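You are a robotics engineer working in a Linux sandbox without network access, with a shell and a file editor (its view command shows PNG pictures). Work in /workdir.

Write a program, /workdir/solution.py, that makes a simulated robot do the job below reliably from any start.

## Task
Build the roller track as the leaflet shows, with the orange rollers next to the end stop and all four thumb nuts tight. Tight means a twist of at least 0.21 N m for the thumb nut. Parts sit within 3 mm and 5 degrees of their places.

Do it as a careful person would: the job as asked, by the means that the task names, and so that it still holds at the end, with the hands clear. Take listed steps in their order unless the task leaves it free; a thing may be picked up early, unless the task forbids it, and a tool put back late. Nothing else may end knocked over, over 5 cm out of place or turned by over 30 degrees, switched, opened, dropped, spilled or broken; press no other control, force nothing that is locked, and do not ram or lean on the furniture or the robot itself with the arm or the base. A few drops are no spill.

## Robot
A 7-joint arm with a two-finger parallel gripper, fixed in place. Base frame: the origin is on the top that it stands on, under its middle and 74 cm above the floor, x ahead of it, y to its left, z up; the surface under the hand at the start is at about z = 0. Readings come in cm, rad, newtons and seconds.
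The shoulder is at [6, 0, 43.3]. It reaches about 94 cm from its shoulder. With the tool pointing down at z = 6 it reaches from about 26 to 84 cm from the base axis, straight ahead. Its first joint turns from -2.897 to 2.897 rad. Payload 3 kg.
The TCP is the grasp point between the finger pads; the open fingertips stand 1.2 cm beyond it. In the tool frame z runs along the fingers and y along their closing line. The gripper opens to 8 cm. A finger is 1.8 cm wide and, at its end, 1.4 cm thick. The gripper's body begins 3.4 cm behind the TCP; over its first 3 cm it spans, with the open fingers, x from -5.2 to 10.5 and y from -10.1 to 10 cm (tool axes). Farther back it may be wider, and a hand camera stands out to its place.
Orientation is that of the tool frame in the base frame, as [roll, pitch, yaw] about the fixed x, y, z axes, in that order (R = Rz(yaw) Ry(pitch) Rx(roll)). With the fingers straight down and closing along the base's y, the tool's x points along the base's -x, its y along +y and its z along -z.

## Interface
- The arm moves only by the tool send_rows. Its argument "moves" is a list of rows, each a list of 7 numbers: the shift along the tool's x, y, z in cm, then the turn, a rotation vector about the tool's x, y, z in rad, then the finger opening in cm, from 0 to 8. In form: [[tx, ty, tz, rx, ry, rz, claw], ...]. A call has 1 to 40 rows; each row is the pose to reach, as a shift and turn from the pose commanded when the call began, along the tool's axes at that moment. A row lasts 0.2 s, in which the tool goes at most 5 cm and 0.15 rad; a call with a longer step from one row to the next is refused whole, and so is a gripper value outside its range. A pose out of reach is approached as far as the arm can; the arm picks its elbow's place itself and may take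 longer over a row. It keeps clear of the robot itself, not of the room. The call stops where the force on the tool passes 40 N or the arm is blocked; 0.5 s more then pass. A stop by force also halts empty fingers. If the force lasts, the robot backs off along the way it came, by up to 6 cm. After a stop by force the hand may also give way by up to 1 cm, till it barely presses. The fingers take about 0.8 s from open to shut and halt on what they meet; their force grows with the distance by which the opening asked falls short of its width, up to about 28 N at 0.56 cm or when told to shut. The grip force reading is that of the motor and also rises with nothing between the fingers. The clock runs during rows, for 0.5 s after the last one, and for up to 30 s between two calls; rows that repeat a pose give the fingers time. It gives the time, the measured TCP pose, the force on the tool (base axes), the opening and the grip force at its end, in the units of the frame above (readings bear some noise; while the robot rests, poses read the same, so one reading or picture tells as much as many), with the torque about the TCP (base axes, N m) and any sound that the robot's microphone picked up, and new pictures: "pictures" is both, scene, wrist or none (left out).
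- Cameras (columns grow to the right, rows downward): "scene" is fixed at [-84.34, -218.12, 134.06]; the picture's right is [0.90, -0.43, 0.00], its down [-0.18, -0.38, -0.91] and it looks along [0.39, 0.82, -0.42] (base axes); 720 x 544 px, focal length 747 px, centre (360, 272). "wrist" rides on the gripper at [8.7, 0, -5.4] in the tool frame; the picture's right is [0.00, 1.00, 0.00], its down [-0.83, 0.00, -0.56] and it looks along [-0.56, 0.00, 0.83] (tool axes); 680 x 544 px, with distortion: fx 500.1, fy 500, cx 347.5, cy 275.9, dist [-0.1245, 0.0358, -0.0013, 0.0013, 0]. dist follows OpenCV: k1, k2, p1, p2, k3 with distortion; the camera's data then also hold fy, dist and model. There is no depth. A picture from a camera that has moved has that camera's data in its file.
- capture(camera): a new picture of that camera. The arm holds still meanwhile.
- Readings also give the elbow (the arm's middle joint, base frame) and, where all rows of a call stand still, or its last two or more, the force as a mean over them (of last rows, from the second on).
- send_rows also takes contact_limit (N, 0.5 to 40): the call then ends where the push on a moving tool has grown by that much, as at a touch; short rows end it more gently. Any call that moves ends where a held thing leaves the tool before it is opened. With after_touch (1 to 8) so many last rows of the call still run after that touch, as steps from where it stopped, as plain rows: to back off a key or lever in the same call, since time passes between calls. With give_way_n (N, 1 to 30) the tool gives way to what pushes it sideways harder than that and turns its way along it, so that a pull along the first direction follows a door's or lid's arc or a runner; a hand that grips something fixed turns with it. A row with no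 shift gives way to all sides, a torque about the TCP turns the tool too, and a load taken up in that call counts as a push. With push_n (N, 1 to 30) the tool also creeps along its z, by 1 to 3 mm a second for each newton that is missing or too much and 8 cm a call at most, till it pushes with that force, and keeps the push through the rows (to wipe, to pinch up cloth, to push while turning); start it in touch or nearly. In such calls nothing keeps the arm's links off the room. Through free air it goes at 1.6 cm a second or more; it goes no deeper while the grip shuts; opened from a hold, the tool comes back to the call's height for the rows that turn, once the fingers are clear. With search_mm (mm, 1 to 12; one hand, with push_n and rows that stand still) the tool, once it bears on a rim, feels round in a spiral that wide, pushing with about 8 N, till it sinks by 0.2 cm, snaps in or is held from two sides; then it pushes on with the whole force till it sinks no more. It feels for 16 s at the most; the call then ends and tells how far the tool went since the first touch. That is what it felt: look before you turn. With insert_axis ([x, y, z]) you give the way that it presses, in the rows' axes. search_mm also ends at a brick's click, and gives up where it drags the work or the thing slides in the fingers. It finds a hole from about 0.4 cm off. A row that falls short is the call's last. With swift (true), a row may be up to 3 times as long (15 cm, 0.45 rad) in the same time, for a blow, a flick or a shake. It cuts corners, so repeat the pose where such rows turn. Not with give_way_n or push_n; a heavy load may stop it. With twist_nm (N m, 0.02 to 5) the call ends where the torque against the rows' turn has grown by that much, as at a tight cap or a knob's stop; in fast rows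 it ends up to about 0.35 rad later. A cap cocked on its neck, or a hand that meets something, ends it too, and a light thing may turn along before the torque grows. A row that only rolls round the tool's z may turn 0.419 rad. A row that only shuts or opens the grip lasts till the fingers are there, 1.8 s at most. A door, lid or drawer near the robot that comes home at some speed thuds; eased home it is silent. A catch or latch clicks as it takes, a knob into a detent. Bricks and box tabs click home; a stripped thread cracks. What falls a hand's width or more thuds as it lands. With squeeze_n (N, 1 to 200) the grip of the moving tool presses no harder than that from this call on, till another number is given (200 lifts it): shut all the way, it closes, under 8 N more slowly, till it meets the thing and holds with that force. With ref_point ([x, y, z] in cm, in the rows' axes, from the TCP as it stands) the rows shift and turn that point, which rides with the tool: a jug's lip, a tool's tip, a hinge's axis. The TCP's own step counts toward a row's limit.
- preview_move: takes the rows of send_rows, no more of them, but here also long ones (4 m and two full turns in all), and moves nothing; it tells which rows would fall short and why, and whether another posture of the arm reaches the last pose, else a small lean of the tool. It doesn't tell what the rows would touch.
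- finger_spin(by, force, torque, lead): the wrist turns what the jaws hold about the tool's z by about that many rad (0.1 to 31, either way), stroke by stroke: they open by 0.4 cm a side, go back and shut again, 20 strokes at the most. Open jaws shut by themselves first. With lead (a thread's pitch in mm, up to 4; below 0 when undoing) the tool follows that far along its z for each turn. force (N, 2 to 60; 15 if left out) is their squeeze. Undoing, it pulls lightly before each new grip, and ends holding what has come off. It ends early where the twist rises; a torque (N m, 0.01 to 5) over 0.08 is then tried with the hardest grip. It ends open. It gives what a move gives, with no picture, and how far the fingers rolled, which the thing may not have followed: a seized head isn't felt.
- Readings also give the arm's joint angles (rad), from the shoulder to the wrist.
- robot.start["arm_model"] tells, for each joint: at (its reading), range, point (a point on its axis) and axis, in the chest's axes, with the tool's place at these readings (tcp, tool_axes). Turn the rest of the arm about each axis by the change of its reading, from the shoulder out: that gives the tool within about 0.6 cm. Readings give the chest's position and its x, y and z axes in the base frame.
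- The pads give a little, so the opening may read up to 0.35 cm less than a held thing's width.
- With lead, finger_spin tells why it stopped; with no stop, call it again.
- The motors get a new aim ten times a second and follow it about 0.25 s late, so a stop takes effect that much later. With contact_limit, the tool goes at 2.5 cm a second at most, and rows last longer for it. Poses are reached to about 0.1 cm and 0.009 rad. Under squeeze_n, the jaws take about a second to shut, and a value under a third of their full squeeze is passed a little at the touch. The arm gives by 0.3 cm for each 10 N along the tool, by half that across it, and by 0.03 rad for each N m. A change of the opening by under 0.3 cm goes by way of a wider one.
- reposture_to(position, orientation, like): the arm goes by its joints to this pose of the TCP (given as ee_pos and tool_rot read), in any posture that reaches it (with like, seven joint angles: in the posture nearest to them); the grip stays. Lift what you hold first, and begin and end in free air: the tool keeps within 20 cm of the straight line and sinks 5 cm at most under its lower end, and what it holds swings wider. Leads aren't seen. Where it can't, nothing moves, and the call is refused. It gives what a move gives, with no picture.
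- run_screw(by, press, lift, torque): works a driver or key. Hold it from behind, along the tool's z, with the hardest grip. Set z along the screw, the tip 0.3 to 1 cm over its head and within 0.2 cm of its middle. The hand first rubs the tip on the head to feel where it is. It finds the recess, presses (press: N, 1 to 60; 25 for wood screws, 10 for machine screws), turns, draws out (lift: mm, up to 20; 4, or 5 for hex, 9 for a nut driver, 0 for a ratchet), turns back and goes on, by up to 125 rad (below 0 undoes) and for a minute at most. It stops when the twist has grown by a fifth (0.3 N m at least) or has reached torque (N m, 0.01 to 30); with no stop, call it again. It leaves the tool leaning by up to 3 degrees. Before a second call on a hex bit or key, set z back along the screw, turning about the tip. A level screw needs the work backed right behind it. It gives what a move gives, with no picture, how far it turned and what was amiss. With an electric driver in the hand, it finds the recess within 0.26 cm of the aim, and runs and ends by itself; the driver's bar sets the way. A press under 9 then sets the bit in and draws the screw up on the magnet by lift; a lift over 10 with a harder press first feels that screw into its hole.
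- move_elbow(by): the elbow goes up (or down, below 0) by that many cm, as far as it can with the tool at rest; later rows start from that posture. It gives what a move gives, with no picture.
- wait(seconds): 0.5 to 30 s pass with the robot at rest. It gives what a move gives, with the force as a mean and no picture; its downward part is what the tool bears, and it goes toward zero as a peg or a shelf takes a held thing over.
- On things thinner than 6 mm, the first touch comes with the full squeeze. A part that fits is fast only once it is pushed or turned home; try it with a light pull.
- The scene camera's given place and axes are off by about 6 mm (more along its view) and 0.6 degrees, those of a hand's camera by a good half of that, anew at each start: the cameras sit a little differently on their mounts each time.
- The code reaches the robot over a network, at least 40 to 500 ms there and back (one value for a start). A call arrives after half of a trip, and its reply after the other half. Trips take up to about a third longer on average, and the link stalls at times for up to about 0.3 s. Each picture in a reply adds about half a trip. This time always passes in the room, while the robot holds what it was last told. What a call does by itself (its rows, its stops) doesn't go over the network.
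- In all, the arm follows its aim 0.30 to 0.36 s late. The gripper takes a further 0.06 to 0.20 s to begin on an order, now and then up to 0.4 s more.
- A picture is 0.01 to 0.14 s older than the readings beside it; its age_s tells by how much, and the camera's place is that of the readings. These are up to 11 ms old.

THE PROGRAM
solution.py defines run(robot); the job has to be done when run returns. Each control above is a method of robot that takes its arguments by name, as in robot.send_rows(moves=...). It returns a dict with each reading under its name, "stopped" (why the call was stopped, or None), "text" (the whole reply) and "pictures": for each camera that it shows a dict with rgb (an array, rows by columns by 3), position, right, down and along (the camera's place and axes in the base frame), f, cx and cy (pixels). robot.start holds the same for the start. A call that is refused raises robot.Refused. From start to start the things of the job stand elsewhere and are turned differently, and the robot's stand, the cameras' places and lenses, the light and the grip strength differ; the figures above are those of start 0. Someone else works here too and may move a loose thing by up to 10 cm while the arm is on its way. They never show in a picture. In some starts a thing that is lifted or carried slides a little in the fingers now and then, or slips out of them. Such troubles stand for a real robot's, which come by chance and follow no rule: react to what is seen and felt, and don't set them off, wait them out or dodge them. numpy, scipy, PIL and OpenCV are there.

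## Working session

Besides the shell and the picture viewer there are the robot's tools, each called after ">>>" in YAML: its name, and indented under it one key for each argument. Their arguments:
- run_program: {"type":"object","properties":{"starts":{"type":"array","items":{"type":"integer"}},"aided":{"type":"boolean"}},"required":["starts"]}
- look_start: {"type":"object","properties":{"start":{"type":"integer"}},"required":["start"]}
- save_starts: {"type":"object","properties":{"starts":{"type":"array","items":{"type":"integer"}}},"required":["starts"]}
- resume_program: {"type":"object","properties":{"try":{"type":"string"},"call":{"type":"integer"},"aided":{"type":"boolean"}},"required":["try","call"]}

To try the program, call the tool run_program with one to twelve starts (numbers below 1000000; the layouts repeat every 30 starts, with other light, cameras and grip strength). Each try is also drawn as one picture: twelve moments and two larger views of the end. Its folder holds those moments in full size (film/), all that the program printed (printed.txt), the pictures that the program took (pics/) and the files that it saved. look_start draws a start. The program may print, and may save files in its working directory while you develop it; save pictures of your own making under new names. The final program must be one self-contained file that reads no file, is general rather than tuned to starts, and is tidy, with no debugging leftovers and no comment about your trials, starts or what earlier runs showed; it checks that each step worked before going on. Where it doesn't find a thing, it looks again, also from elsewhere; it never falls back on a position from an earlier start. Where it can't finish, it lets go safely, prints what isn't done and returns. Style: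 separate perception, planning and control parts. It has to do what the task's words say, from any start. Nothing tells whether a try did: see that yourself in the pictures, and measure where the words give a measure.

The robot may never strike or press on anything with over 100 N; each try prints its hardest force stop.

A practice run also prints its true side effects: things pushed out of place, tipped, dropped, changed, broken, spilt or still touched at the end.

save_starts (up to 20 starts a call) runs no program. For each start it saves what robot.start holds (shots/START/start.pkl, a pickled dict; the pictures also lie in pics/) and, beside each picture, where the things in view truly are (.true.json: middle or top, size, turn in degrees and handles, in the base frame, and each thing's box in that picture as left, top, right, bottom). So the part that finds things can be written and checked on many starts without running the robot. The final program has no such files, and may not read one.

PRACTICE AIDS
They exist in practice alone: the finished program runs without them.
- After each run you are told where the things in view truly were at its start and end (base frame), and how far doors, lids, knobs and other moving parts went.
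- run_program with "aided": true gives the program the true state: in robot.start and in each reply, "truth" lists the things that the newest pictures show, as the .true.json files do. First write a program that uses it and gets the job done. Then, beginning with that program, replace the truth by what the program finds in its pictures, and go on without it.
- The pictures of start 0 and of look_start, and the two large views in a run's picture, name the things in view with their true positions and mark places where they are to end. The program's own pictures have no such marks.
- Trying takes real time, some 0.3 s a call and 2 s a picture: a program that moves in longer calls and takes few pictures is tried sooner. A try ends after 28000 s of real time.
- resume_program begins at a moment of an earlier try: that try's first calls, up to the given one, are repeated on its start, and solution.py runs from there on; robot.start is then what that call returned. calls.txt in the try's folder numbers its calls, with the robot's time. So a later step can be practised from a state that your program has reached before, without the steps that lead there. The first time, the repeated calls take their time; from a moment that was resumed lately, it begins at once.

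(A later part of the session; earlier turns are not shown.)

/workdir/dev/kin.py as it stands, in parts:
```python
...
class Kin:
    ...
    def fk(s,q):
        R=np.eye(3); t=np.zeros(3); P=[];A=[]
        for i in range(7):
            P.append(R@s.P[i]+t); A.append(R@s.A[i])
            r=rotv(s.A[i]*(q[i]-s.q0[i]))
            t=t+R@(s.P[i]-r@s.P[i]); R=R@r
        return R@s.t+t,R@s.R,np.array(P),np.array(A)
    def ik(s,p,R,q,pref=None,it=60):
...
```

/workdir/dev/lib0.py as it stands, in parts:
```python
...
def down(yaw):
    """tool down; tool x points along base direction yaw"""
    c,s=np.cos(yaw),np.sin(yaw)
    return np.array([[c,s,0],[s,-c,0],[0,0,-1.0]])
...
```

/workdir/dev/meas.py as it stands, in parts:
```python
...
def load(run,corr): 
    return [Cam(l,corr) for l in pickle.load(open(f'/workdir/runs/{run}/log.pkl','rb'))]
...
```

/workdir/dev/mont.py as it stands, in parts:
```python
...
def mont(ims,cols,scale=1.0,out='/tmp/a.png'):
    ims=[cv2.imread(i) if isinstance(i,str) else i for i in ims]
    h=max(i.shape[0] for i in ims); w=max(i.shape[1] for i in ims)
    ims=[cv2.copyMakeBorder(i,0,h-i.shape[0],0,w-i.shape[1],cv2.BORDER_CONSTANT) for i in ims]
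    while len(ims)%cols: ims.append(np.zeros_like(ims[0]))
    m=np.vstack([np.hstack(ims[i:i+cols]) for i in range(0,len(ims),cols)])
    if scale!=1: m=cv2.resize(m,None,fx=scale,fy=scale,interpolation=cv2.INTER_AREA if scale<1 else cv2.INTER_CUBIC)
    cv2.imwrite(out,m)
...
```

View /workdir/start0/pics/000_scene.png

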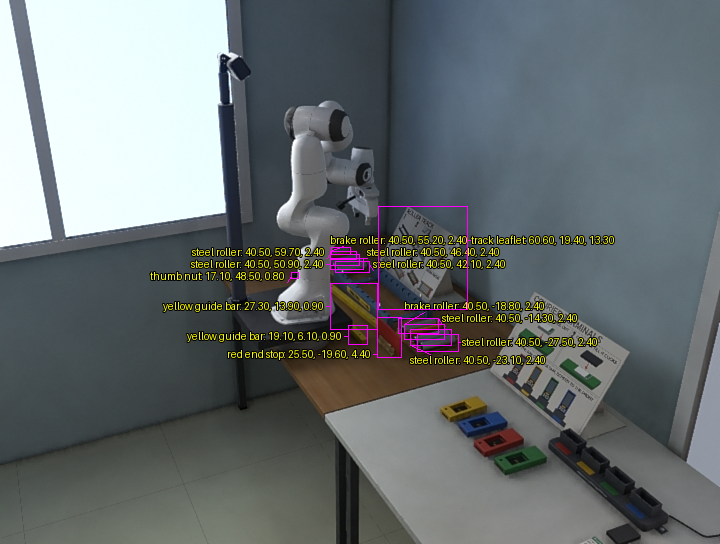

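View /workdir/start0/pics/000_wrist.png

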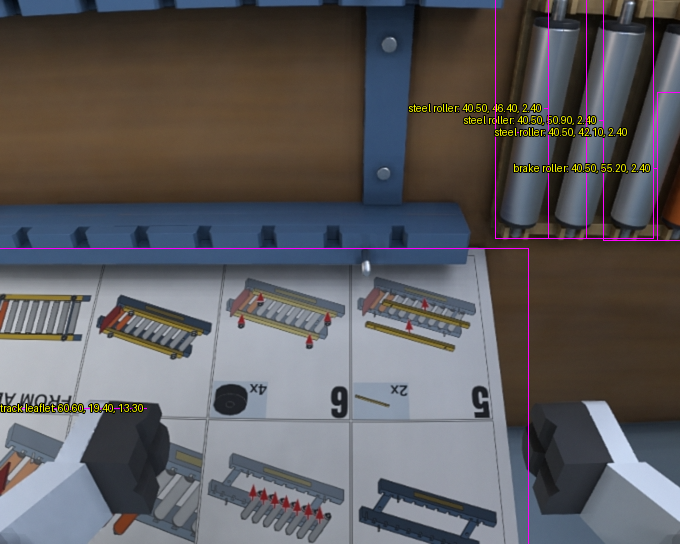

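```bash
cd /workdir; ls shots/0 shots/0/pics; cat shots/0/pics/*wrist.true.json | head -c 1500; echo; cat dev/meas.py dev/mont.py; python3 - <<'E'
import pickle
s=pickle.load(open('/workdir/shots/0/start.pkl','rb'))
for k,v in s.items():
    if k=='pictures':
        for c,p in v.items(): print(c,{a:(b if a!='rgb' else b.shape) for a,b in p.items()})
    else: print(k,str(v)[:1500])
E
```

```text
shots/0:
pics
start.pkl

shots/0/pics:
000_scene.json
000_scene.png
000_scene.true.json
000_wrist.json
000_wrist.png
000_wrist.true.json
{"time_s": 0.0, "things": [{"name": "steel roller", "centre": [40.5, 59.7, 2.4], "size": [2.8, 16.6, 2.8], "yaw": -90.0, "tilt": 9, "foot_top_z": [0.8, 4.0]}, {"name": "steel roller", "centre": [40.5, 50.9, 2.4], "size": [2.8, 16.6, 2.8], "yaw": -90.0, "tilt": 9, "foot_top_z": [0.8, 4.0], "box": [603, -1, 709, 240]}, {"name": "steel roller", "centre": [40.5, 46.4, 2.4], "size": [2.8, 16.6, 2.8], "yaw": -90.0, "tilt": 9, "foot_top_z": [0.8, 4.0], "box": [548, -4, 653, 238]}, {"name": "steel roller", "centre": [40.5, 42.1, 2.4], "size": [2.8, 16.6, 2.8], "yaw": -90.0, "tilt": 9, "foot_top_z": [0.8, 4.0], "box": [495, -6, 586, 238]}, {"name": "steel roller", "centre": [40.5, -14.3, 2.4], "size": [2.8, 16.6, 2.8], "yaw": -90.0, "tilt": 9, "foot_top_z": [0.8, 4.0]}, {"name": "steel roller", "centre": [40.5, -23.1, 2.4], "size": [2.8, 16.6, 2.8], "yaw": -90.0, "tilt": 9, "foot_top_z": [0.8, 4.0]}, {"name": "steel roller", "centre": [40.5, -27.5, 2.4], "size": [2.8, 16.6, 2.8], "yaw": -90.0, "tilt": 9, "foot_top_z": [0.8, 4.0]}, {"name": "brake roller", "centre": [40.5, 55.2, 2.4], "size": [2.8, 16.6, 2.8], "yaw": -90.0, "tilt": 9, "foot_top_z": [0.8, 4.0], "box": [657, 92, 709, 240]}, {"name": "brake roller", "centre": [40.5, -18.8, 2.4], "size": [2.8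, 16.6, 2.8], "yaw": -90.0, "tilt": 9, "foot_top_z": [0.8, 4.0]}, {"name": "red end stop", "centre": [25.5, -19.6, 4.4], "size": [0.6, 16.6, 7.5], "yaw": 0.0, "tilt": 0, "foot_top_z": [0.6, 8.1]}, {"name": "yellow guide bar", "centre":
import sys,pickle; sys.path.insert(0,'/workdir/dev')
from cam import *; from mont import *
np.set_printoptions(precision=2,suppress=True,linewidth=150)
def load(run,corr): 
    return [Cam(l,corr) for l in pickle.load(open(f'/workdir/runs/{run}/log.pkl','rb'))]
def crop(c,x0,y0,w,h,s=4,gain=1.0):
    m=cv2.resize(np.clip(c.rgb[y0:y0+h,x0:x0+w,::-1]*gain,0,255).astype(np.uint8),None,fx=s,fy=s,interpolation=cv2.INTER_CUBIC)
    for x in range((x0//20+1)*20,x0+w,20):
        X=int((x-x0+.5)*s); cv2.line(m,(X,0),(X,8),(0,255,255)); cv2.putText(m,str(x),(X-12,20),0,0.4,(0,255,255))
    for y in range((y0//20+1)*20,y0+h,20):
        Y=int((y-y0+.5)*s); cv2.line(m,(0,Y),(8,Y),(0,255,255)); cv2.putText(m,str(y),(10,Y+4),0,0.4,(0,255,255))
    return m
def tri(C,obs):
    A=np.zeros((3,3));b=np.zeros(3)
    for i,u in obs:
        r=C[i].ray(np.array(u,float)); r/=np.linalg.norm(r); P=np.eye(3)-np.outer(r,r); A+=P; b+=P@C[i].c
    X=np.linalg.solve(A,b); return X,[np.round(C[i].proj(X)-u,1).tolist() for i,u in obs]
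def grid(c,o,ex,ey,w,h,res=0.02,gain=1.0,lab=(0,1)):
    m=np.clip(c.ortho(o,ex,ey,w,h,res)[:,:,::-1]*gain,0,255).astype(np.uint8).copy()
    for k in range(int(w)+1):
        X=int(k/res); cv2.line(m,(X,0),(X,10),(0,255,255)); cv2.putText(m,'%g'%round(np.dot(o,np.abs(ex))+k*np.sum(ex),1),(X-10,22),0,0.4,(0,255,255))
        for j in range(int(h)+1): cv2.circle(m,(X,int(j/res)),1,(0,0,255),-1)
    for k in range(int(h)+1):
        Y=int(k/res); cv2.putText(m,'%g'%round(np.dot(o,np.abs(ey))+k*np.sum(ey),1),(2,Y+4),0,0.4,(0,255,255))
    return m
import sys,cv2,numpy as np
def mont(ims,cols,scale=1.0,out='/tmp/a.png'):
    ims=[cv2.imread(i) if isinstance(i,str) else i for i in ims]
    h=max(i.shape[0] for i in ims); w=max(i.shape[1] for i in ims)
    ims=[cv2.copyMakeBorder(i,0,h-i.shape[0],0,w-i.shape[1],cv2.BORDER_CONSTANT) for i in ims]
    while len(ims)%cols: ims.append(np.zeros_like(ims[0]))
    m=np.vstack([np.hstack(ims[i:i+cols]) for i in range(0,len(ims),cols)])
    if scale!=1: m=cv2.resize(m,None,fx=scale,fy=scale,interpolation=cv2.INTER_AREA if scale<1 else cv2.INTER_CUBIC)
    cv2.imwrite(out,m)
if __name__=='__main__':
    mont(sys.argv[3:],int(sys.argv[1]),float(sys.argv[2]))
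stopped None
text t: 0.0
ee_pos: [38.83, 29.08, 29.51]
tool_rot: [-3.141, 0.0, -3.142]
force: [0.5, 0.2, 0.5]
torque: [-0.01, 0.01, -0.02]
finger_gap: 8.01
finger_force: 0.0
joint angles: [0.674, -0.099, 0.052, 2.583, 0.009, 0.658, 0.717]
elbow: [9.81, 3.43, 75.52]
chest position: [-0.0, -0.02, 43.3]
chest axes: [[1.0, 0.0004, 0.0], [-0.0004, 1.0, 0.0], [0.0, 0.0, 1.0]]
t 0.0
ee_pos [38.83, 29.08, 29.51]
tool_rot [-3.141, 0.0, -3.142]
force [0.5, 0.2, 0.5]
torque [-0.01, 0.01, -0.02]
finger_gap 8.01
finger_force 0.0
joint angles [0.674, -0.099, 0.052, 2.583, 0.009, 0.658, 0.717]
elbow [9.81, 3.43, 75.52]
chest position [-0.0, -0.02, 43.3]
chest axes [[1.0, 0.0004, 0.0], [-0.0004, 1.0, 0.0], [0.0, 0.0, 1.0]]
scene {'position': array([ -84.34, -218.12,  134.06]), 'right': array([ 0.9015, -0.4329,  0.    ]), 'down': array([-0.181 , -0.3769, -0.9084]), 'along': array([ 0.3932,  0.8189, -0.4181]), 'f': 747.3, 'cx': 360.0, 'cy': 272.0, 'age_s': 0.016, 'rgb': (544, 720, 3)}
wrist {'position': array([30.24, 29.05, 34.77]), 'right': array([-5.e-04,  1.e+00, -4.e-04]), 'down': array([8.263e-01, 6.000e-04, 5.631e-01]), 'along': array([ 0.5631, -0.    , -0.8263]), 'f': 500.1, 'cx': 347.5, 'cy': 275.9, 'fy': 500.0, 'dist': array([-0.1245,  0.0358, -0.0013,  0.0013,  0.    ]), 'model': 'radial', 'age_s': 0.022, 'rgb': (544, 680, 3)}
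arm_model {'at': [0.67317, -0.09948, 0.05219, 2.58379, 0.00855, 0.65712, 0.71803], 'range': [[-2.86234, 2.86234], [-1.72788, 1.72788], [-2.86234, 2.86234], [0.10472, 3.03687], [-2.86234, 2.86234], [-0.57596, 3.12414], [-3.64774, 2.07694]], 'point': [[6.0, 0.0, 0.0], [6.0, 0.0, 0.0], [3.54, -1.96, 31.45], [9.69, 3.49, 32.27], [32.22, 23.28, 6.9], [32.22, 23.28, 6.9], [38.84, 29.07, -3.8]], 'axis': [[0.0, 0.0, 1.0], [-0.6235, 0.7818, 0.0], [-0.0777, -0.062, 0.9951], [-0.6633, 0.7484, -0.0052], [0.4599, 0.4021, -0.7917], [-0.6582, 0.7528, 0.0], [0.0, 0.0, -1.0]], 'slides': [False, False, False, False, False, False, False], 'tcp': [38.84, 29.07, -13.8], 'tool_axes': [[-1.0, -0.0004, 0.0], [-0.0004, 1.0, 0.0], [0.0, 0.0, -1.0]]}
```

```bash
cd /workdir; python3 - <<'E'
import pickle,json,glob,numpy as np
for s in range(30):
    st=pickle.load(open(f'shots/{s}/start.pkl','rb'))
    T={}
    for f in glob.glob(f'shots/{s}/pics/*.true.json'):
        j=json.load(open(f))
        j=j if isinstance(j,list) else j.get('things',j)
        for t in j:
            m=t.get('middle') or t.get('top')
            T[(t['name'],tuple(np.round(m,0)))]=t
    out=[]
    for (n,_),t in sorted(T.items()):
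        m=t.get('middle') or t.get('top')
        if 'roller' in n: continue
        out.append(f"{n.split()[-1][:4]}({m[0]:.1f},{m[1]:.1f}"+(f",{t.get('turn',t.get('turn_deg',0)):.0f}" if 'nut' not in n else '')+")")
    print(s,np.round(st['ee_pos'],0),round(st['tool_rot'][2],2),' '.join(out))
E
```

```text
AttributeError: 'NoneType' object has no attribute 'rint'

The above exception was the direct cause of the following exception:

Traceback (most recent call last):
  File "<stdin>", line 10, in <module>
TypeError: loop of ufunc does not support argument 0 of type NoneType which has no callable rint method
```

```bash
cd /workdir; python3 - <<'E'
import pickle,json,glob,numpy as np
for s in range(30):
    st=pickle.load(open(f'shots/{s}/start.pkl','rb'))
    T={}
    for f in glob.glob(f'shots/{s}/pics/*.true.json'):
        for t in json.load(open(f))['things']:
            T[(t['name'],tuple(t['centre']))]=t
    out=[]
    for (n,m),t in sorted(T.items()):
        if 'roller' in n: continue
        out.append(f"{n.split()[-1][:4]}({m[0]:.1f},{m[1]:.1f}"+(f",{t['yaw']:.0f}" if 'nut' not in n else '')+")")
    print(s,np.round(st['ee_pos'],0),round(st['tool_rot'][2],2),' '.join(out))
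E
```

```text
0 [39. 29. 30.] -3.14 stop(25.5,-19.6,0) nut(17.1,48.5) leaf(60.6,19.4,-90) bar(19.1,6.1,-90) bar(27.3,13.9,-85)
1 [46. 31. 30.] -3.14 stop(25.5,-9.6,0) nut(22.0,47.6) nut(22.9,72.8) nut(24.8,66.0) nut(28.1,60.4) bar(16.8,19.6,-98) bar(27.7,25.6,-91)
2 [52.  2. 29.] -3.14 stop(25.5,-9.6,0) nut(15.8,55.8) nut(20.6,47.0) nut(20.6,54.2) nut(29.7,75.3) bar(19.7,19.7,-86) bar(27.7,21.8,-92)
3 [34. 30. 30.] 3.14 stop(25.5,-44.6,0) nut(17.2,11.3) nut(20.1,16.9) nut(20.6,34.2) nut(28.0,15.8) bar(17.2,-16.0,-82) bar(28.0,-8.7,89)
4 [28. 35. 33.] 3.14 stop(25.5,-34.6,0) nut(27.2,39.9) nut(36.1,51.5) nut(37.5,20.7) bar(19.8,-13.3,-95) bar(28.5,5.3,-89)
5 [13. 54. 29.] -3.14 stop(25.5,-19.6,0) nut(5.5,37.9) nut(19.3,57.2) nut(25.5,37.2) nut(26.9,53.9) bar(17.6,24.2,-85) bar(25.3,13.8,-87)
6 [24. 34. 34.] 3.14 stop(25.5,-29.6,0) nut(21.3,51.9) nut(23.0,30.9) nut(28.0,27.0) bar(16.9,1.4,-96) bar(24.2,2.1,-92)
7 [48. -2. 30.] -3.14 stop(25.5,-44.6,0) nut(25.1,26.7) nut(37.3,9.9) leaf(61.4,-8.7,-92) bar(17.7,-4.6,-89) bar(23.8,-14.2,-87)
8 [46. 15. 29.] 3.14 stop(25.5,-19.6,0) nut(27.2,47.1) nut(27.4,57.7) leaf(62.4,16.2,-89) bar(17.6,8.1,-97) bar(28.1,16.1,-92)
9 [ 46. -16.  36.] 3.14 stop(25.5,-34.6,0) nut(45.8,10.7) leaf(60.1,1.2,-89) bar(18.7,2.0,-99) bar(26.2,-4.3,-91)
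10 [50. 26. 30.] 3.14 stop(25.5,-44.6,0) nut(16.8,26.8) nut(17.9,18.8) nut(27.0,36.8) nut(35.8,1.0) bar(18.4,-14.9,-84) bar(25.6,-13.3,-88)
11 [38. 30. 38.] 3.14 stop(25.5,-29.6,0) nut(9.0,30.1) leaf(61.6,4.5,-89) bar(19.8,9.7,-87) bar(27.0,3.1,-84)
12 [55.  8. 30.] 3.14 stop(4.2,-31.9,-45) nut(41.5,2.3) nut(49.4,11.8) nut(51.6,31.9) nut(57.1,16.9) bar(17.6,-5.8,-138) bar(26.1,-5.8,-134)
13 [35. 33. 32.] 3.14 stop(25.5,-19.6,0) nut(25.3,38.9) nut(27.5,61.0) nut(35.2,34.3) leaf(60.9,16.7,-92) bar(26.5,11.6,-83)
14 [51. 23. 29.] -3.14 nut(49.7,22.4) nut(53.0,30.1) nut(53.8,13.7) nut(58.9,20.1) bar(31.5,3.5,-133) bar(33.2,-3.9,-140)
15 [37. 32. 31.] -3.14 stop(25.5,-34.6,0) nut(27.2,29.3) nut(27.5,38.2) bar(16.0,6.4,-86) bar(24.2,-0.5,-85)
16 [ 43. -23.  29.] 3.14 stop(11.2,-24.8,-45) nut(48.9,20.4) nut(59.1,22.5) nut(59.6,31.9) nut(80.0,26.5) bar(29.1,6.7,-123) bar(38.6,-0.4,-132)
17 [ 49. -10.  30.] 3.14 stop(25.5,-34.6,0) nut(20.4,26.9) nut(22.7,36.9) nut(22.8,54.0) nut(28.4,29.7) bar(15.8,-4.5,-91) bar(21.7,-3.3,-93)
18 [35. 34. 32.] 3.14 stop(11.2,-24.8,-45) nut(51.7,17.3) nut(55.9,27.7) nut(61.4,21.2) nut(68.2,29.7) bar(29.4,6.7,-145) bar(35.5,0.3,-133)
19 [48.  7. 28.] -3.14 stop(25.5,-19.6,0) nut(38.7,29.6) leaf(62.1,14.0,-90) bar(17.6,12.6,-87) bar(27.8,12.7,-89)
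20 [42. 24. 36.] -3.14 stop(25.5,-34.6,0) nut(26.3,36.8) nut(45.0,9.7) bar(20.3,0.5,-86) bar(26.4,-4.7,-87)
21 [ 47. -18.  31.] 3.14 stop(25.5,-34.6,0) nut(12.2,29.8) nut(14.0,41.4) nut(35.6,21.5) leaf(62.1,-0.2,-90) bar(18.5,9.9,-88) bar(25.4,-4.2,-86)
22 [51. 23. 33.] -3.14 stop(11.2,-24.8,-45) nut(46.8,26.7) nut(54.8,26.9) nut(63.8,26.5) bar(27.3,0.3,-129) bar(35.9,-4.5,-136)
23 [13. 47. 34.] -3.14 nut(16.2,56.0) nut(24.6,77.8) nut(25.6,46.9) nut(26.2,66.1) bar(18.4,27.6,-84) bar(24.8,22.8,-91)
24 [48.  8. 29.] -3.14 stop(25.5,-9.6,0) nut(17.7,66.1) nut(20.3,57.0) nut(35.0,47.1) leaf(62.8,20.5,-89) bar(17.6,25.0,-89) bar(27.9,22.5,-89)
25 [39. 29. 28.] -3.14 stop(25.5,-19.6,0) nut(24.0,61.8) leaf(61.0,11.6,-94) bar(17.5,17.6,-94) bar(24.4,11.8,-91)
26 [43. -1. 37.] -3.14 stop(25.5,-29.6,0) nut(22.3,41.6) nut(37.1,16.1) leaf(62.9,4.4,-90) bar(18.7,14.6,-93) bar(25.0,4.1,-94)
27 [51. 23. 34.] -3.14 stop(25.5,-19.6,0) nut(7.8,57.6) nut(8.5,38.8) nut(36.6,25.2) leaf(59.8,12.1,-90) bar(17.5,20.6,-89) bar(24.6,11.1,-87)
28 [48.  0. 31.] -3.14 stop(25.5,-34.6,0) nut(23.7,36.5) nut(44.7,21.4) leaf(61.4,8.1,-88) bar(17.2,-1.5,-100) bar(28.4,6.1,-88)
29 [47. 30. 30.] -3.14 stop(25.5,-34.6,0) nut(28.3,25.8) nut(36.2,9.4) leaf(61.2,-6.3,-88) bar(18.9,6.8,-88) bar(25.1,-3.4,-92)
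```

```bash
cd /workdir; python3 - <<'E'
import sys; sys.path.insert(0,'dev')
from mont import *
import pickle
L=pickle.load(open('runs/005_start3/log.pkl','rb'))
mont([l['rgb'][:,:,::-1].copy() for l in L],4,0.55)
for l in L: print(np.round(l['position'],1),np.round(l['along'],2))
E
```

```text
[40.  25.1 39.9] [ 0. -0. -1.]
[39.9  0.  41.9] [-0. -0. -1.]
[ 39.9 -22.   39.8] [ 0.  0. -1.]
[ 38.  -44.9  31.9] [ 0. -0. -1.]
[ 27.  -34.8  26.8] [ 0.   -0.39 -0.92]
[ 40.6 -45.   24.4] [-0.56  0.   -0.83]
[ 39.9 -33.6  20. ] [ 0.   -0.56 -0.83]
[ 39.9 -14.5  23.9] [ 0.   -0.48 -0.88]
[ 39.9 -26.   24.8] [ 0.  0. -1.]
[ 36.7 -25.9  19.4] [ 0.56 -0.   -0.83]
[ 44.2 -25.9  19.4] [-0.56 -0.   -0.83]
[41.4 -9.9 36.2] [-0.56 -0.   -0.83]
[41.3 10.1 36.2] [-0.56 -0.   -0.83]
[40.   6.  24.9] [-0. -0. -1.]
[39.9 -5.4 24. ] [ 0.    0.48 -0.88]
[45.7 35.9 34.7] [ 0.23 -0.75 -0.62]
[ -3.6 -76.8  86.3] [ 0.37  0.58 -0.72]
```

View /tmp/a.png

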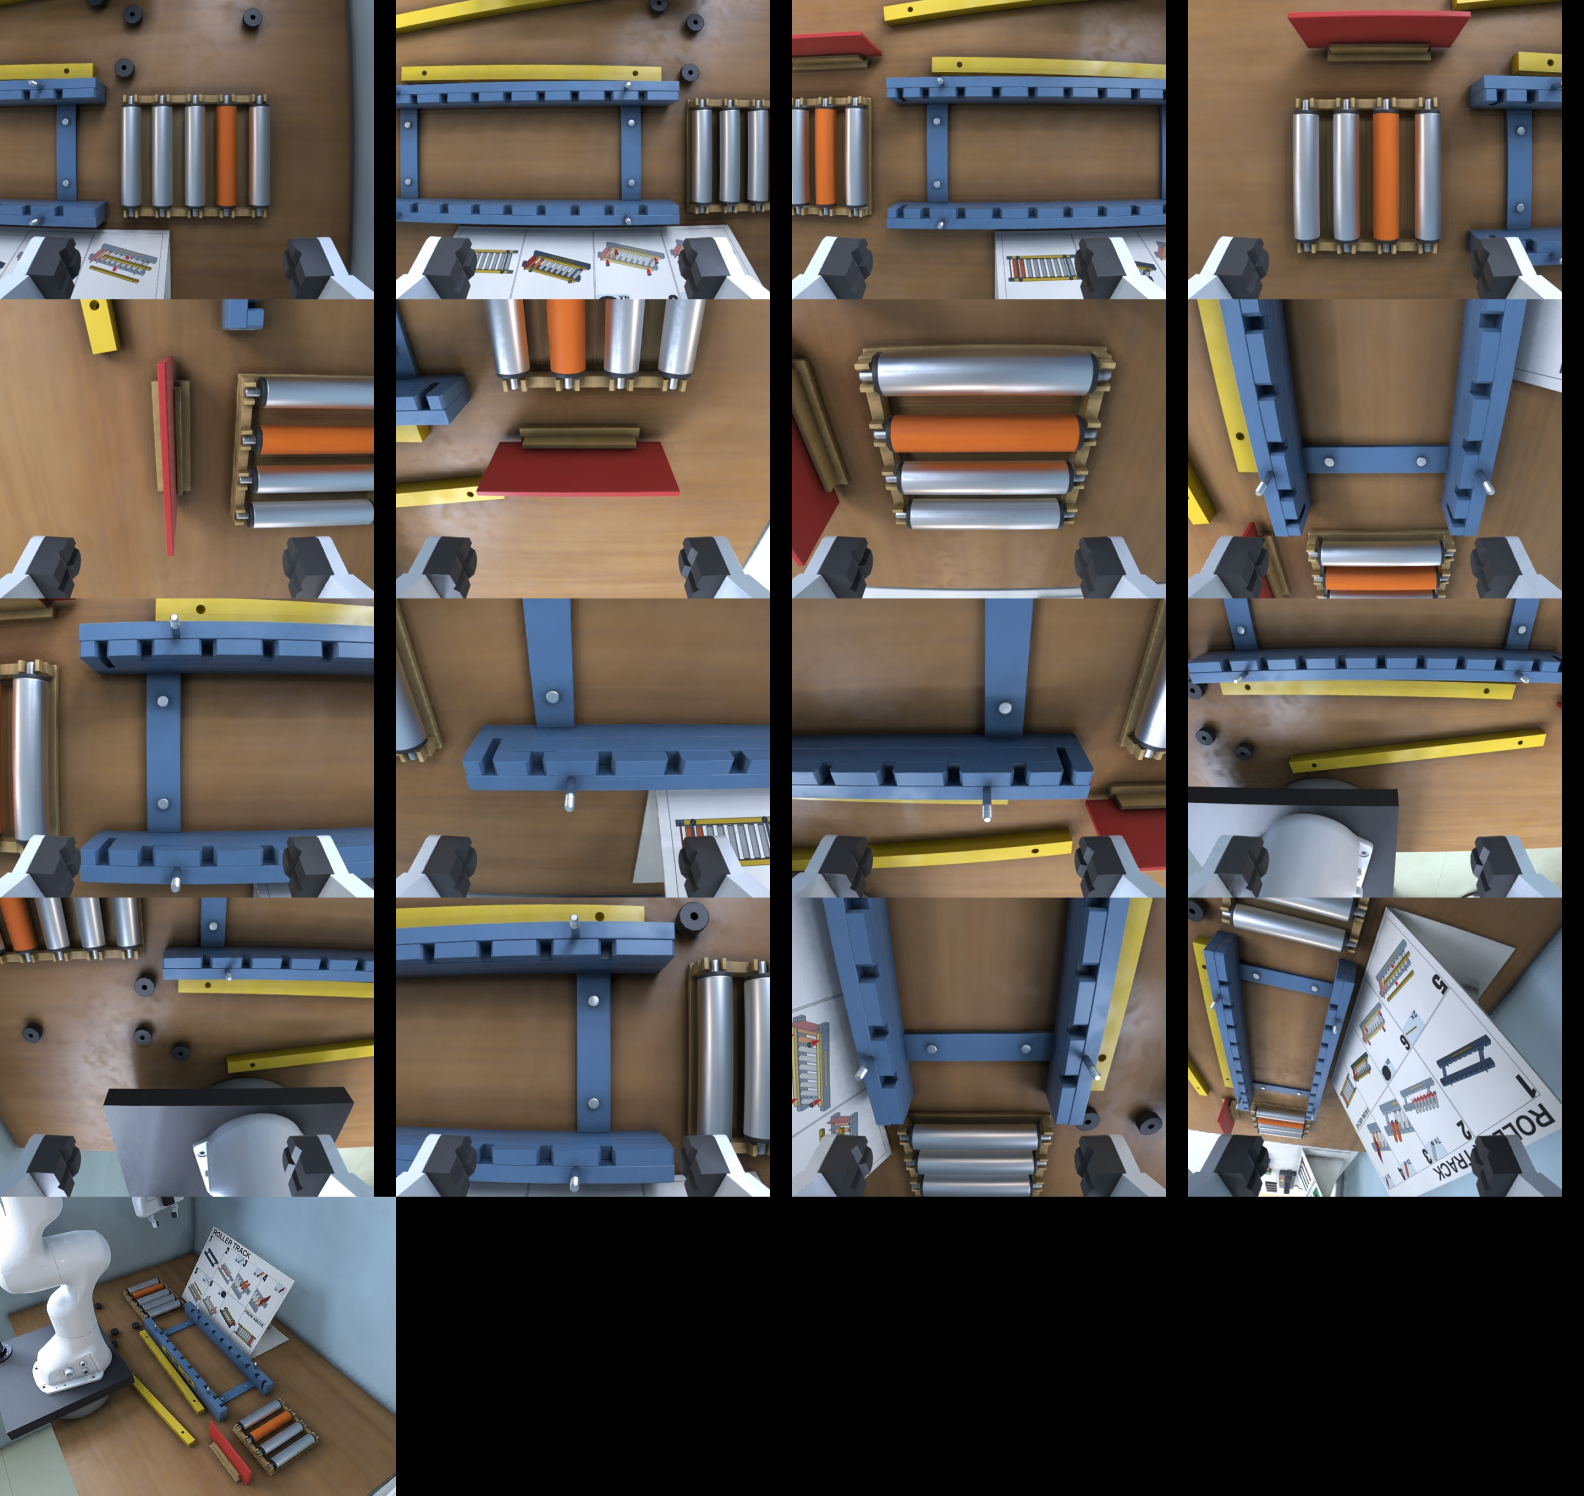

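```bash
cd /workdir; ls runs/008_start3 runs/008_start3/pics | head -40; head -c 900 runs/008_start3/calls.txt; echo; cat runs/008_start3/pics/$(ls runs/008_start3/pics | grep json | sed -n 3p); echo; python3 - <<'E'
import pickle,json,glob,numpy as np
for s in range(30):
    T={}
    for f in glob.glob(f'shots/{s}/pics/*.true.json'):
        for t in json.load(open(f))['things']:
            T[(t['name'],tuple(t['centre']))]=t
    for (n,m),t in sorted(T.items()):
        if ('nut' in n and (m[2]!=0.8 or t['tilt'])) or ('bar' in n and (m[2]!=0.9 or t['tilt'])): print(s,t)
    if s==0: print({n for n,m in T}); print([t for (n,m),t in T.items() if 'leaf' in n])
E
```

```text
runs/008_start3:
calls.txt
film
film.png
log.pkl
pics
printed.txt
solution.py

runs/008_start3/pics:
000_scene.json
000_scene.png
000_wrist.json
000_wrist.png
005_scene.json
005_scene.png
007_scene.json
007_scene.png
009_scene.json
009_scene.png
011_wrist.json
011_wrist.png
016_wrist.json
016_wrist.png
017_scene.json
017_scene.png
021_wrist.json
021_wrist.png
022_scene.json
022_scene.png
025_wrist.json
025_wrist.png
026_scene.json
026_scene.png
029_wrist.json
029_wrist.png
030_scene.json
030_scene.png
1 1.8 s reposture_to
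2 3.5 s send_rows
3 5.1 s send_rows
4 5.2 s capture
5 9.6 s send_rows
6 9.7 s capture
7 11.7 s send_rows
8 11.8 s capture
9 13.6 s send_rows
10 13.7 s capture
11 16.4 s send_rows
12 18.7 s reposture_to
13 20.2 s send_rows
14 20.4 s capture
15 20.5 s capture
16 23.5 s send_rows
17 25.7 s send_rows
18 26.0 s capture
19 26.1 s capture
20 28.1 s send_rows
21 29.8 s send_rows
22 29.9 s capture
23 30.1 s capture
24 32.3 s send_rows
25 33.1 s send_rows
26 33.2 s capture
27 33.4 s capture
28 35.8 s send_rows
29 38.2 s send_rows
30 39.5 s send_rows

{"position": [-3.61, -76.78, 86.27], "right": [0.8417, -0.5399, 0.0], "down": [-0.3894, -0.6071, -0.6927], "along": [0.374, 0.5831, -0.7212], "f": 631.2, "cx": 360.0, "cy": 272.0, "age_s": 0.063}
{'red end stop', 'steel roller', 'track leaflet', 'thumb nut', 'yellow guide bar', 'brake roller'}
[{'name': 'track leaflet', 'centre': [60.6, 19.4, 13.3], 'size': [42.0, 19.3, 26.5], 'yaw': -90.0, 'tilt': 0, 'foot_top_z': [0.0, 26.5], 'box': [378, 206, 467, 309]}]
13 {'name': 'thumb nut', 'centre': [35.2, 34.3, 0.8], 'size': [2.8, 2.8, 1.6], 'yaw': -91.0, 'tilt': 3, 'foot_top_z': [0.0, 1.7], 'box': [311, 265, 320, 273]}
19 {'name': 'thumb nut', 'centre': [38.7, 29.6, 0.9], 'size': [2.8, 2.8, 1.6], 'yaw': 37.0, 'tilt': 4, 'foot_top_z': [-0.1, 1.8], 'box': [345, 278, 359, 290]}
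```

```bash
cd /workdir; python3 - <<'E'
import sys,pickle; sys.path.insert(0,'dev')
import numpy as np
np.set_printoptions(precision=2,suppress=True,linewidth=150)
from kin import *
from lib0 import down,tilt
for s in (0,5,12,17):
    st=pickle.load(open(f'shots/{s}/start.pkl','rb'))
    K=Kin(st)
    t,R,P,A=K.fk(np.zeros(7)); print(s,t,R.round(3).tolist(),P.round(2).tolist(),A.round(3).tolist(), st['chest position'])
# swivelled postures close in
for x in (32,30,28,26,24):
  for q5 in (0,0.8,1.6):
    q,e,r=K.ik(np.array([x,0,1.8]),down(np.pi/2),[0,0.3,0,2.8,q5,0,-0.8],None,200)
    print(x,q5,q,'%.2f %.3f'%(e,r))
E
```

```text
0 [ -2.79  -0.02 134.01] [[1.0, -0.0, 0.0], [0.0, 1.0, 0.0], [-0.0, -0.0, 1.0]] [[6.0, -0.02, 43.3], [6.0, -0.02, 43.3], [5.99, -0.02, 74.91], [14.25, -0.02, 74.91], [6.01, -0.02, 113.31], [6.01, -0.02, 113.31], [-2.79, -0.02, 124.01]] [[0.0, 0.0, 1.0], [-0.0, 1.0, 0.0], [-0.0, -0.0, 1.0], [-0.0, 1.0, -0.0], [-0.0, 0.0, 1.0], [-0.0, 1.0, -0.0], [0.0, 0.0, 1.0]] [-0.0, -0.02, 43.3]
5 [ -2.8  -0.  134. ] [[1.0, 0.0, -0.0], [-0.0, 1.0, -0.0], [0.0, 0.0, 1.0]] [[6.01, 0.0, 43.29], [6.01, 0.0, 43.29], [6.01, -0.0, 74.89], [14.26, -0.0, 74.89], [6.0, -0.01, 113.3], [6.0, -0.01, 113.3], [-2.8, -0.01, 124.0]] [[0.0, 0.0, 1.0], [0.0, 1.0, 0.0], [0.0, 0.0, 1.0], [0.0, 1.0, 0.0], [-0.0, -0.0, 1.0], [-0.0, 1.0, 0.0], [-0.0, -0.0, 1.0]] [0.01, -0.0, 43.29]
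12 [ -2.8    0.01 134.02] [[1.0, 0.0, 0.0], [-0.0, 1.0, 0.0], [-0.0, -0.0, 1.0]] [[5.99, -0.0, 43.31], [5.99, -0.0, 43.31], [5.99, 0.0, 74.92], [14.24, 0.0, 74.91], [5.99, -0.0, 113.32], [5.99, -0.0, 113.32], [-2.8, 0.0, 124.02]] [[0.0, 0.0, 1.0], [0.0, 1.0, 0.0], [0.0, -0.0, 1.0], [0.0, 1.0, -0.0], [0.0, 0.0, 1.0], [0.0, 1.0, -0.0], [0.0, 0.0, 1.0]] [-0.01, -0.0, 43.31]
17 [ -2.81   0.01 134.  ] [[1.0, -0.0, -0.0], [0.0, 1.0, -0.0], [0.0, 0.0, 1.0]] [[6.0, 0.01, 43.3], [6.0, 0.01, 43.3], [6.0, 0.01, 74.91], [14.25, 0.01, 74.9], [5.99, 0.01, 113.29], [5.99, 0.01, 113.29], [-2.81, 0.01, 124.0]] [[0.0, 0.0, 1.0], [-0.0, 1.0, 0.0], [-0.0, 0.0, 1.0], [-0.0, 1.0, 0.0], [-0.0, -0.0, 1.0], [-0.0, 1.0, 0.0], [-0.0, -0.0, 1.0]] [-0.0, 0.01, 43.3]
32 0 [-0.42  0.86  0.46  2.8   0.68 -0.58  0.88] 0.00 0.000
32 0.8 [-0.42  0.86  0.47  2.8   0.68 -0.58  0.88] 0.00 0.000
32 1.6 [ 0.25  0.73 -0.06  2.48  2.6   0.07 -0.83] 0.00 0.000
30 0 [-0.26  0.83  0.28  2.88  0.38 -0.58  1.18] 0.14 0.006
30 0.8 [-0.26  0.83  0.29  2.88  0.39 -0.58  1.18] 0.16 0.007
30 1.6 [ 0.28  0.73 -0.08  2.52  2.66  0.12 -0.88] 0.00 0.000
28 0 [-0.09  0.83  0.1   2.93  0.12 -0.58  1.45] 1.13 0.050
28 0.8 [-0.1   0.84  0.1   2.93  0.13 -0.58  1.43] 1.15 0.051
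28 1.6 [ 0.3   0.72 -0.1   2.57  2.72  0.16 -0.93] 0.00 0.000
26 0 [-0.02  0.87  0.02  2.97  0.03 -0.58  1.54] 2.72 0.121
26 0.8 [-0.03  0.87  0.03  2.97  0.03 -0.58  1.54] 2.73 0.121
26 1.6 [ 0.32  0.72 -0.11  2.62  2.77  0.21 -0.97] 0.00 0.000
24 0 [-0.01  0.91  0.    3.01  0.01 -0.58  1.56] 4.46 0.198
24 0.8 [-0.01  0.91  0.01  3.01  0.01 -0.58  1.56] 4.46 0.198
24 1.6 [ 0.34  0.72 -0.12  2.67  2.82  0.25 -1.01] 0.00 0.000
```

```bash
cd /workdir; python3 dev/mont.py 6 0.36 $(for s in $(seq 0 29); do echo shots/$s/pics/000_wrist.png; done); python3 - <<'E'
import sys,pickle; sys.path.insert(0,'/workdir/dev')
from cam import *
import json
for s in range(0,30,3):
    st=pickle.load(open(f'/workdir/shots/{s}/start.pkl','rb')); p=st['pictures']['wrist']
    R=Rot.from_euler('xyz',st['tool_rot']).as_matrix()
    print(s,p['rgb'].shape,p['f'],p['cx'],p['cy'],p['dist'],np.round(R.T@(p['position']-st['ee_pos']),2),np.round(R.T@p['along'],3))
E
```

```text
0 (544, 680, 3) 500.1 347.5 275.9 [-0.1245  0.0358 -0.0013  0.0013  0.    ] [ 8.59 -0.04 -5.26] [-0.563  0.001  0.826]
3 (544, 680, 3) 500.1 347.5 275.9 [-0.1245  0.0358 -0.0013  0.0013  0.    ] [ 8.72  0.05 -5.31] [-0.563  0.     0.827]
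6 (544, 680, 3) 500.1 347.5 275.9 [-0.1245  0.0358 -0.0013  0.0013  0.    ] [ 8.62  0.06 -5.33] [-0.562  0.001  0.827]
9 (544, 680, 3) 500.1 347.5 275.9 [-0.1245  0.0358 -0.0013  0.0013  0.    ] [ 8.68 -0.05 -5.29] [-0.563  0.     0.826]
12 (544, 680, 3) 500.1 347.5 275.9 [-0.1245  0.0358 -0.0013  0.0013  0.    ] [ 8.59 -0.02 -5.28] [-0.562  0.001  0.827]
15 (544, 680, 3) 500.1 347.5 275.9 [-0.1245  0.0358 -0.0013  0.0013  0.    ] [ 8.65  0.06 -5.31] [-0.561 -0.     0.828]
18 (544, 680, 3) 500.1 347.5 275.9 [-0.1245  0.0358 -0.0013  0.0013  0.    ] [ 8.64 -0.03 -5.29] [-0.563 -0.001  0.826]
21 (544, 680, 3) 500.1 347.5 275.9 [-0.1245  0.0358 -0.0013  0.0013  0.    ] [ 8.63  0.05 -5.31] [-0.561 -0.001  0.828]
24 (544, 680, 3) 500.1 347.5 275.9 [-0.1245  0.0358 -0.0013  0.0013  0.    ] [ 8.7  -0.03 -5.3 ] [-0.562 -0.     0.827]
27 (544, 680, 3) 500.1 347.5 275.9 [-0.1245  0.0358 -0.0013  0.0013  0.    ] [ 8.6  -0.04 -5.27] [-0.562  0.001  0.827]
```

View /tmp/a.png

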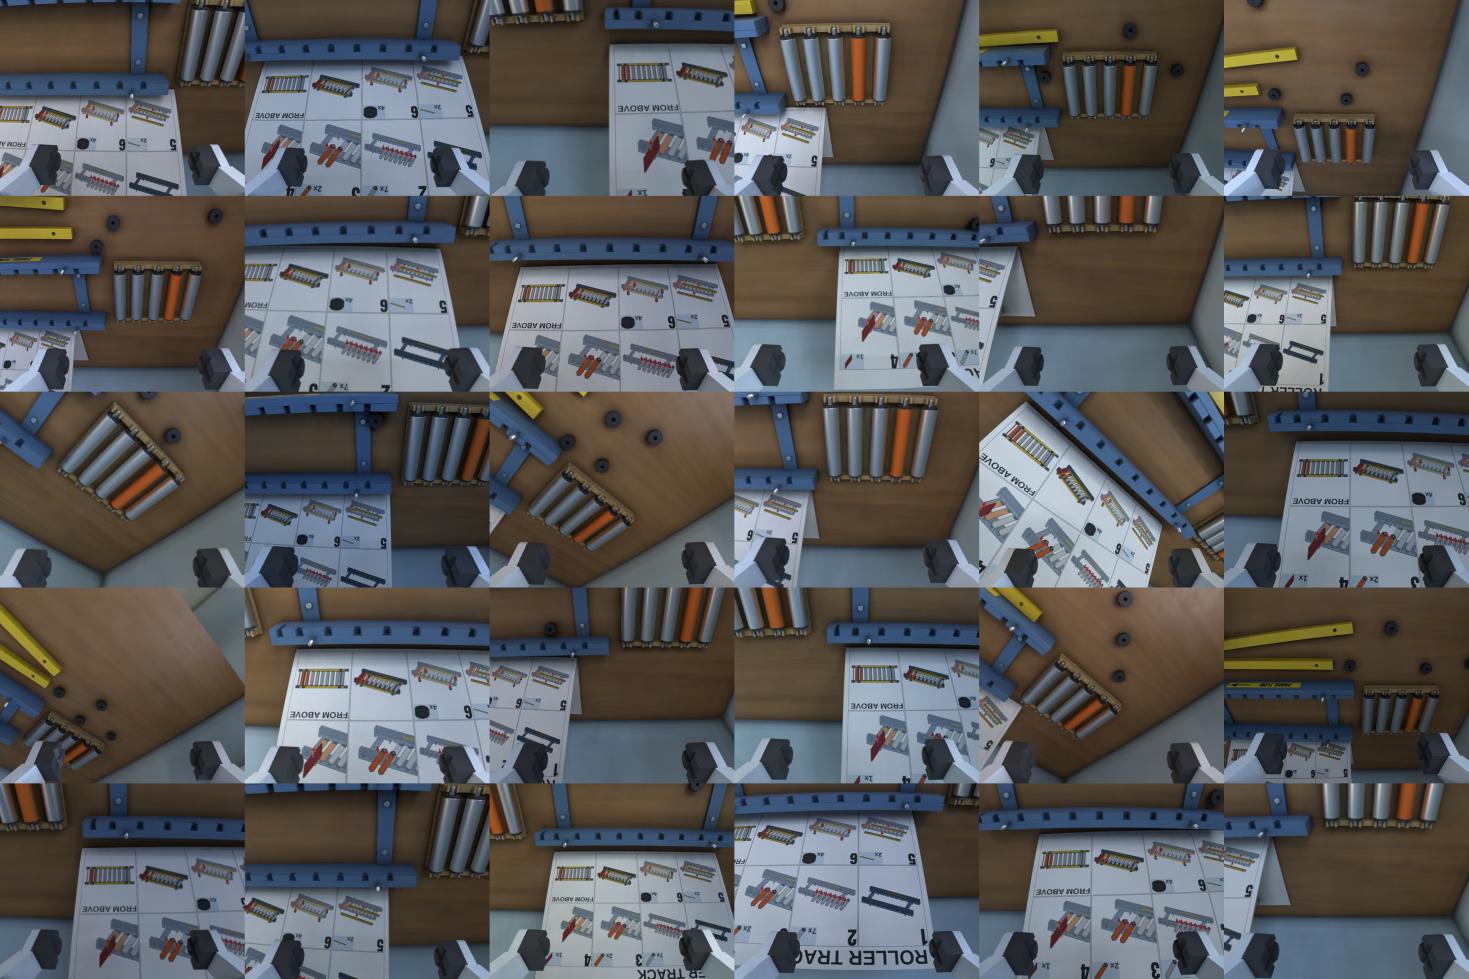

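```bash
cd /workdir; python3 - <<'E'
import sys,pickle; sys.path.insert(0,'/workdir/dev')
from cam import *
np.set_printoptions(precision=3,suppress=True,linewidth=150)
for run in ('005_start3','008_start3','013_start33'):
  try: L=pickle.load(open(f'runs/{run}/log.pkl','rb'))
  except Exception as e: print(e); continue
  for p in L[:17]:
    if not isinstance(p,dict) or 'dist' not in p: continue
    R=p['R']
    print(run,np.round(R.T@(p['position']-p['p']),2),np.round(R.T@p['along'],3),np.round(R.T@p['right'],3),p['p'],p['age_s'])
E
```

```text
005_start3 [ 8.64  0.04 -5.25] [-0.563 -0.001  0.827] [-0.001  1.     0.001] [44.16 25.04 30.68] 0.04
005_start3 [ 8.67  0.03 -5.28] [-0.562 -0.001  0.827] [0.    1.    0.002] [44.12 -0.04 32.63] 0.039
005_start3 [ 8.64  0.05 -5.27] [-0.562 -0.     0.827] [-0.  1. -0.] [ 44.12 -22.    30.62] 0.032
005_start3 [ 8.66  0.07 -5.26] [-0.562 -0.001  0.827] [-0.001  1.     0.001] [ 42.24 -44.96  22.71] 0.034
005_start3 [ 8.66 -0.07 -5.3 ] [-0.562  0.001  0.827] [0.002 1.    0.   ] [ 27.02 -42.26  19.94] 0.029
005_start3 [ 8.64 -0.08 -5.29] [-0.562  0.001  0.827] [ 0.     1.    -0.001] [ 31.98 -45.02  19.09] 0.04
005_start3 [ 8.7  -0.04 -5.28] [-0.562 -0.     0.827] [-0.001  1.    -0.   ] [ 39.96 -42.28  14.78] 0.022
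005_start3 [ 8.71 -0.05 -5.26] [-0.562 -0.     0.827] [0. 1. 0.] [ 39.97 -22.61  17.83] 0.048
005_start3 [ 8.68  0.04 -5.25] [-0.564 -0.     0.826] [-0.  1.  0.] [ 44.13 -26.02  15.63] 0.023
005_start3 [ 8.7   0.08 -5.28] [-0.563 -0.     0.826] [-0.001  1.     0.   ] [ 45.39 -26.    14.15] 0.042
005_start3 [ 8.59 -0.05 -5.29] [-0.562  0.001  0.827] [-0.001  1.    -0.001] [ 35.6  -26.01  14.12] 0.033
005_start3 [ 8.63 -0.06 -5.29] [-0.561  0.     0.827] [-0.001  1.    -0.001] [32.73 -9.97 30.94] 0.022
005_start3 [ 8.64 -0.05 -5.29] [-0.562  0.     0.827] [0.001 1.    0.001] [32.7  10.03 30.92] 0.034
005_start3 [ 8.68  0.06 -5.26] [-0.562 -0.001  0.827] [-0.     1.     0.001] [44.14  5.98 15.66] 0.038
005_start3 [ 8.6   0.06 -5.29] [-0.562  0.     0.827] [-0.  1. -0.] [39.96  2.61 17.84] 0.03
005_start3 [ 8.75 -0.04 -5.3 ] [-0.563 -0.001  0.826] [-0.     1.     0.001] [48.68 26.44 32.26] 0.035
008_start3 [ 8.68  0.02 -5.29] [-0.562  0.     0.828] [-0.001  1.    -0.001] [44.91  1.06 15.92] 0.021
008_start3 [ 8.69 -0.05 -5.28] [-0.562  0.     0.827] [0. 1. 0.] [ 18.96 -28.93   5.96] 0.048
008_start3 [ 8.72 -0.03 -5.28] [-0.563  0.     0.826] [ 0.  1. -0.] [ 19.15 -28.71   1.46] 0.022
008_start3 [ 8.71  0.   -5.29] [-0.562  0.     0.827] [-0.001  1.    -0.001] [ 18.93 -28.87   3.05] 0.023
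008_start3 [ 8.7  -0.04 -5.26] [-0.563  0.001  0.827] [ 0.001  1.    -0.   ] [ 19.05 -28.85   5.96] 0.025
013_start33 [ 8.66 -0.07 -5.33] [-0.562 -0.     0.827] [0.002 1.    0.001] [ 31.28 -26.76   8.8 ] 0.014
013_start33 [ 8.68  0.06 -5.28] [-0.562  0.001  0.827] [ 0.001  1.    -0.   ] [ 31.35 -26.61   8.77] 0.036
```

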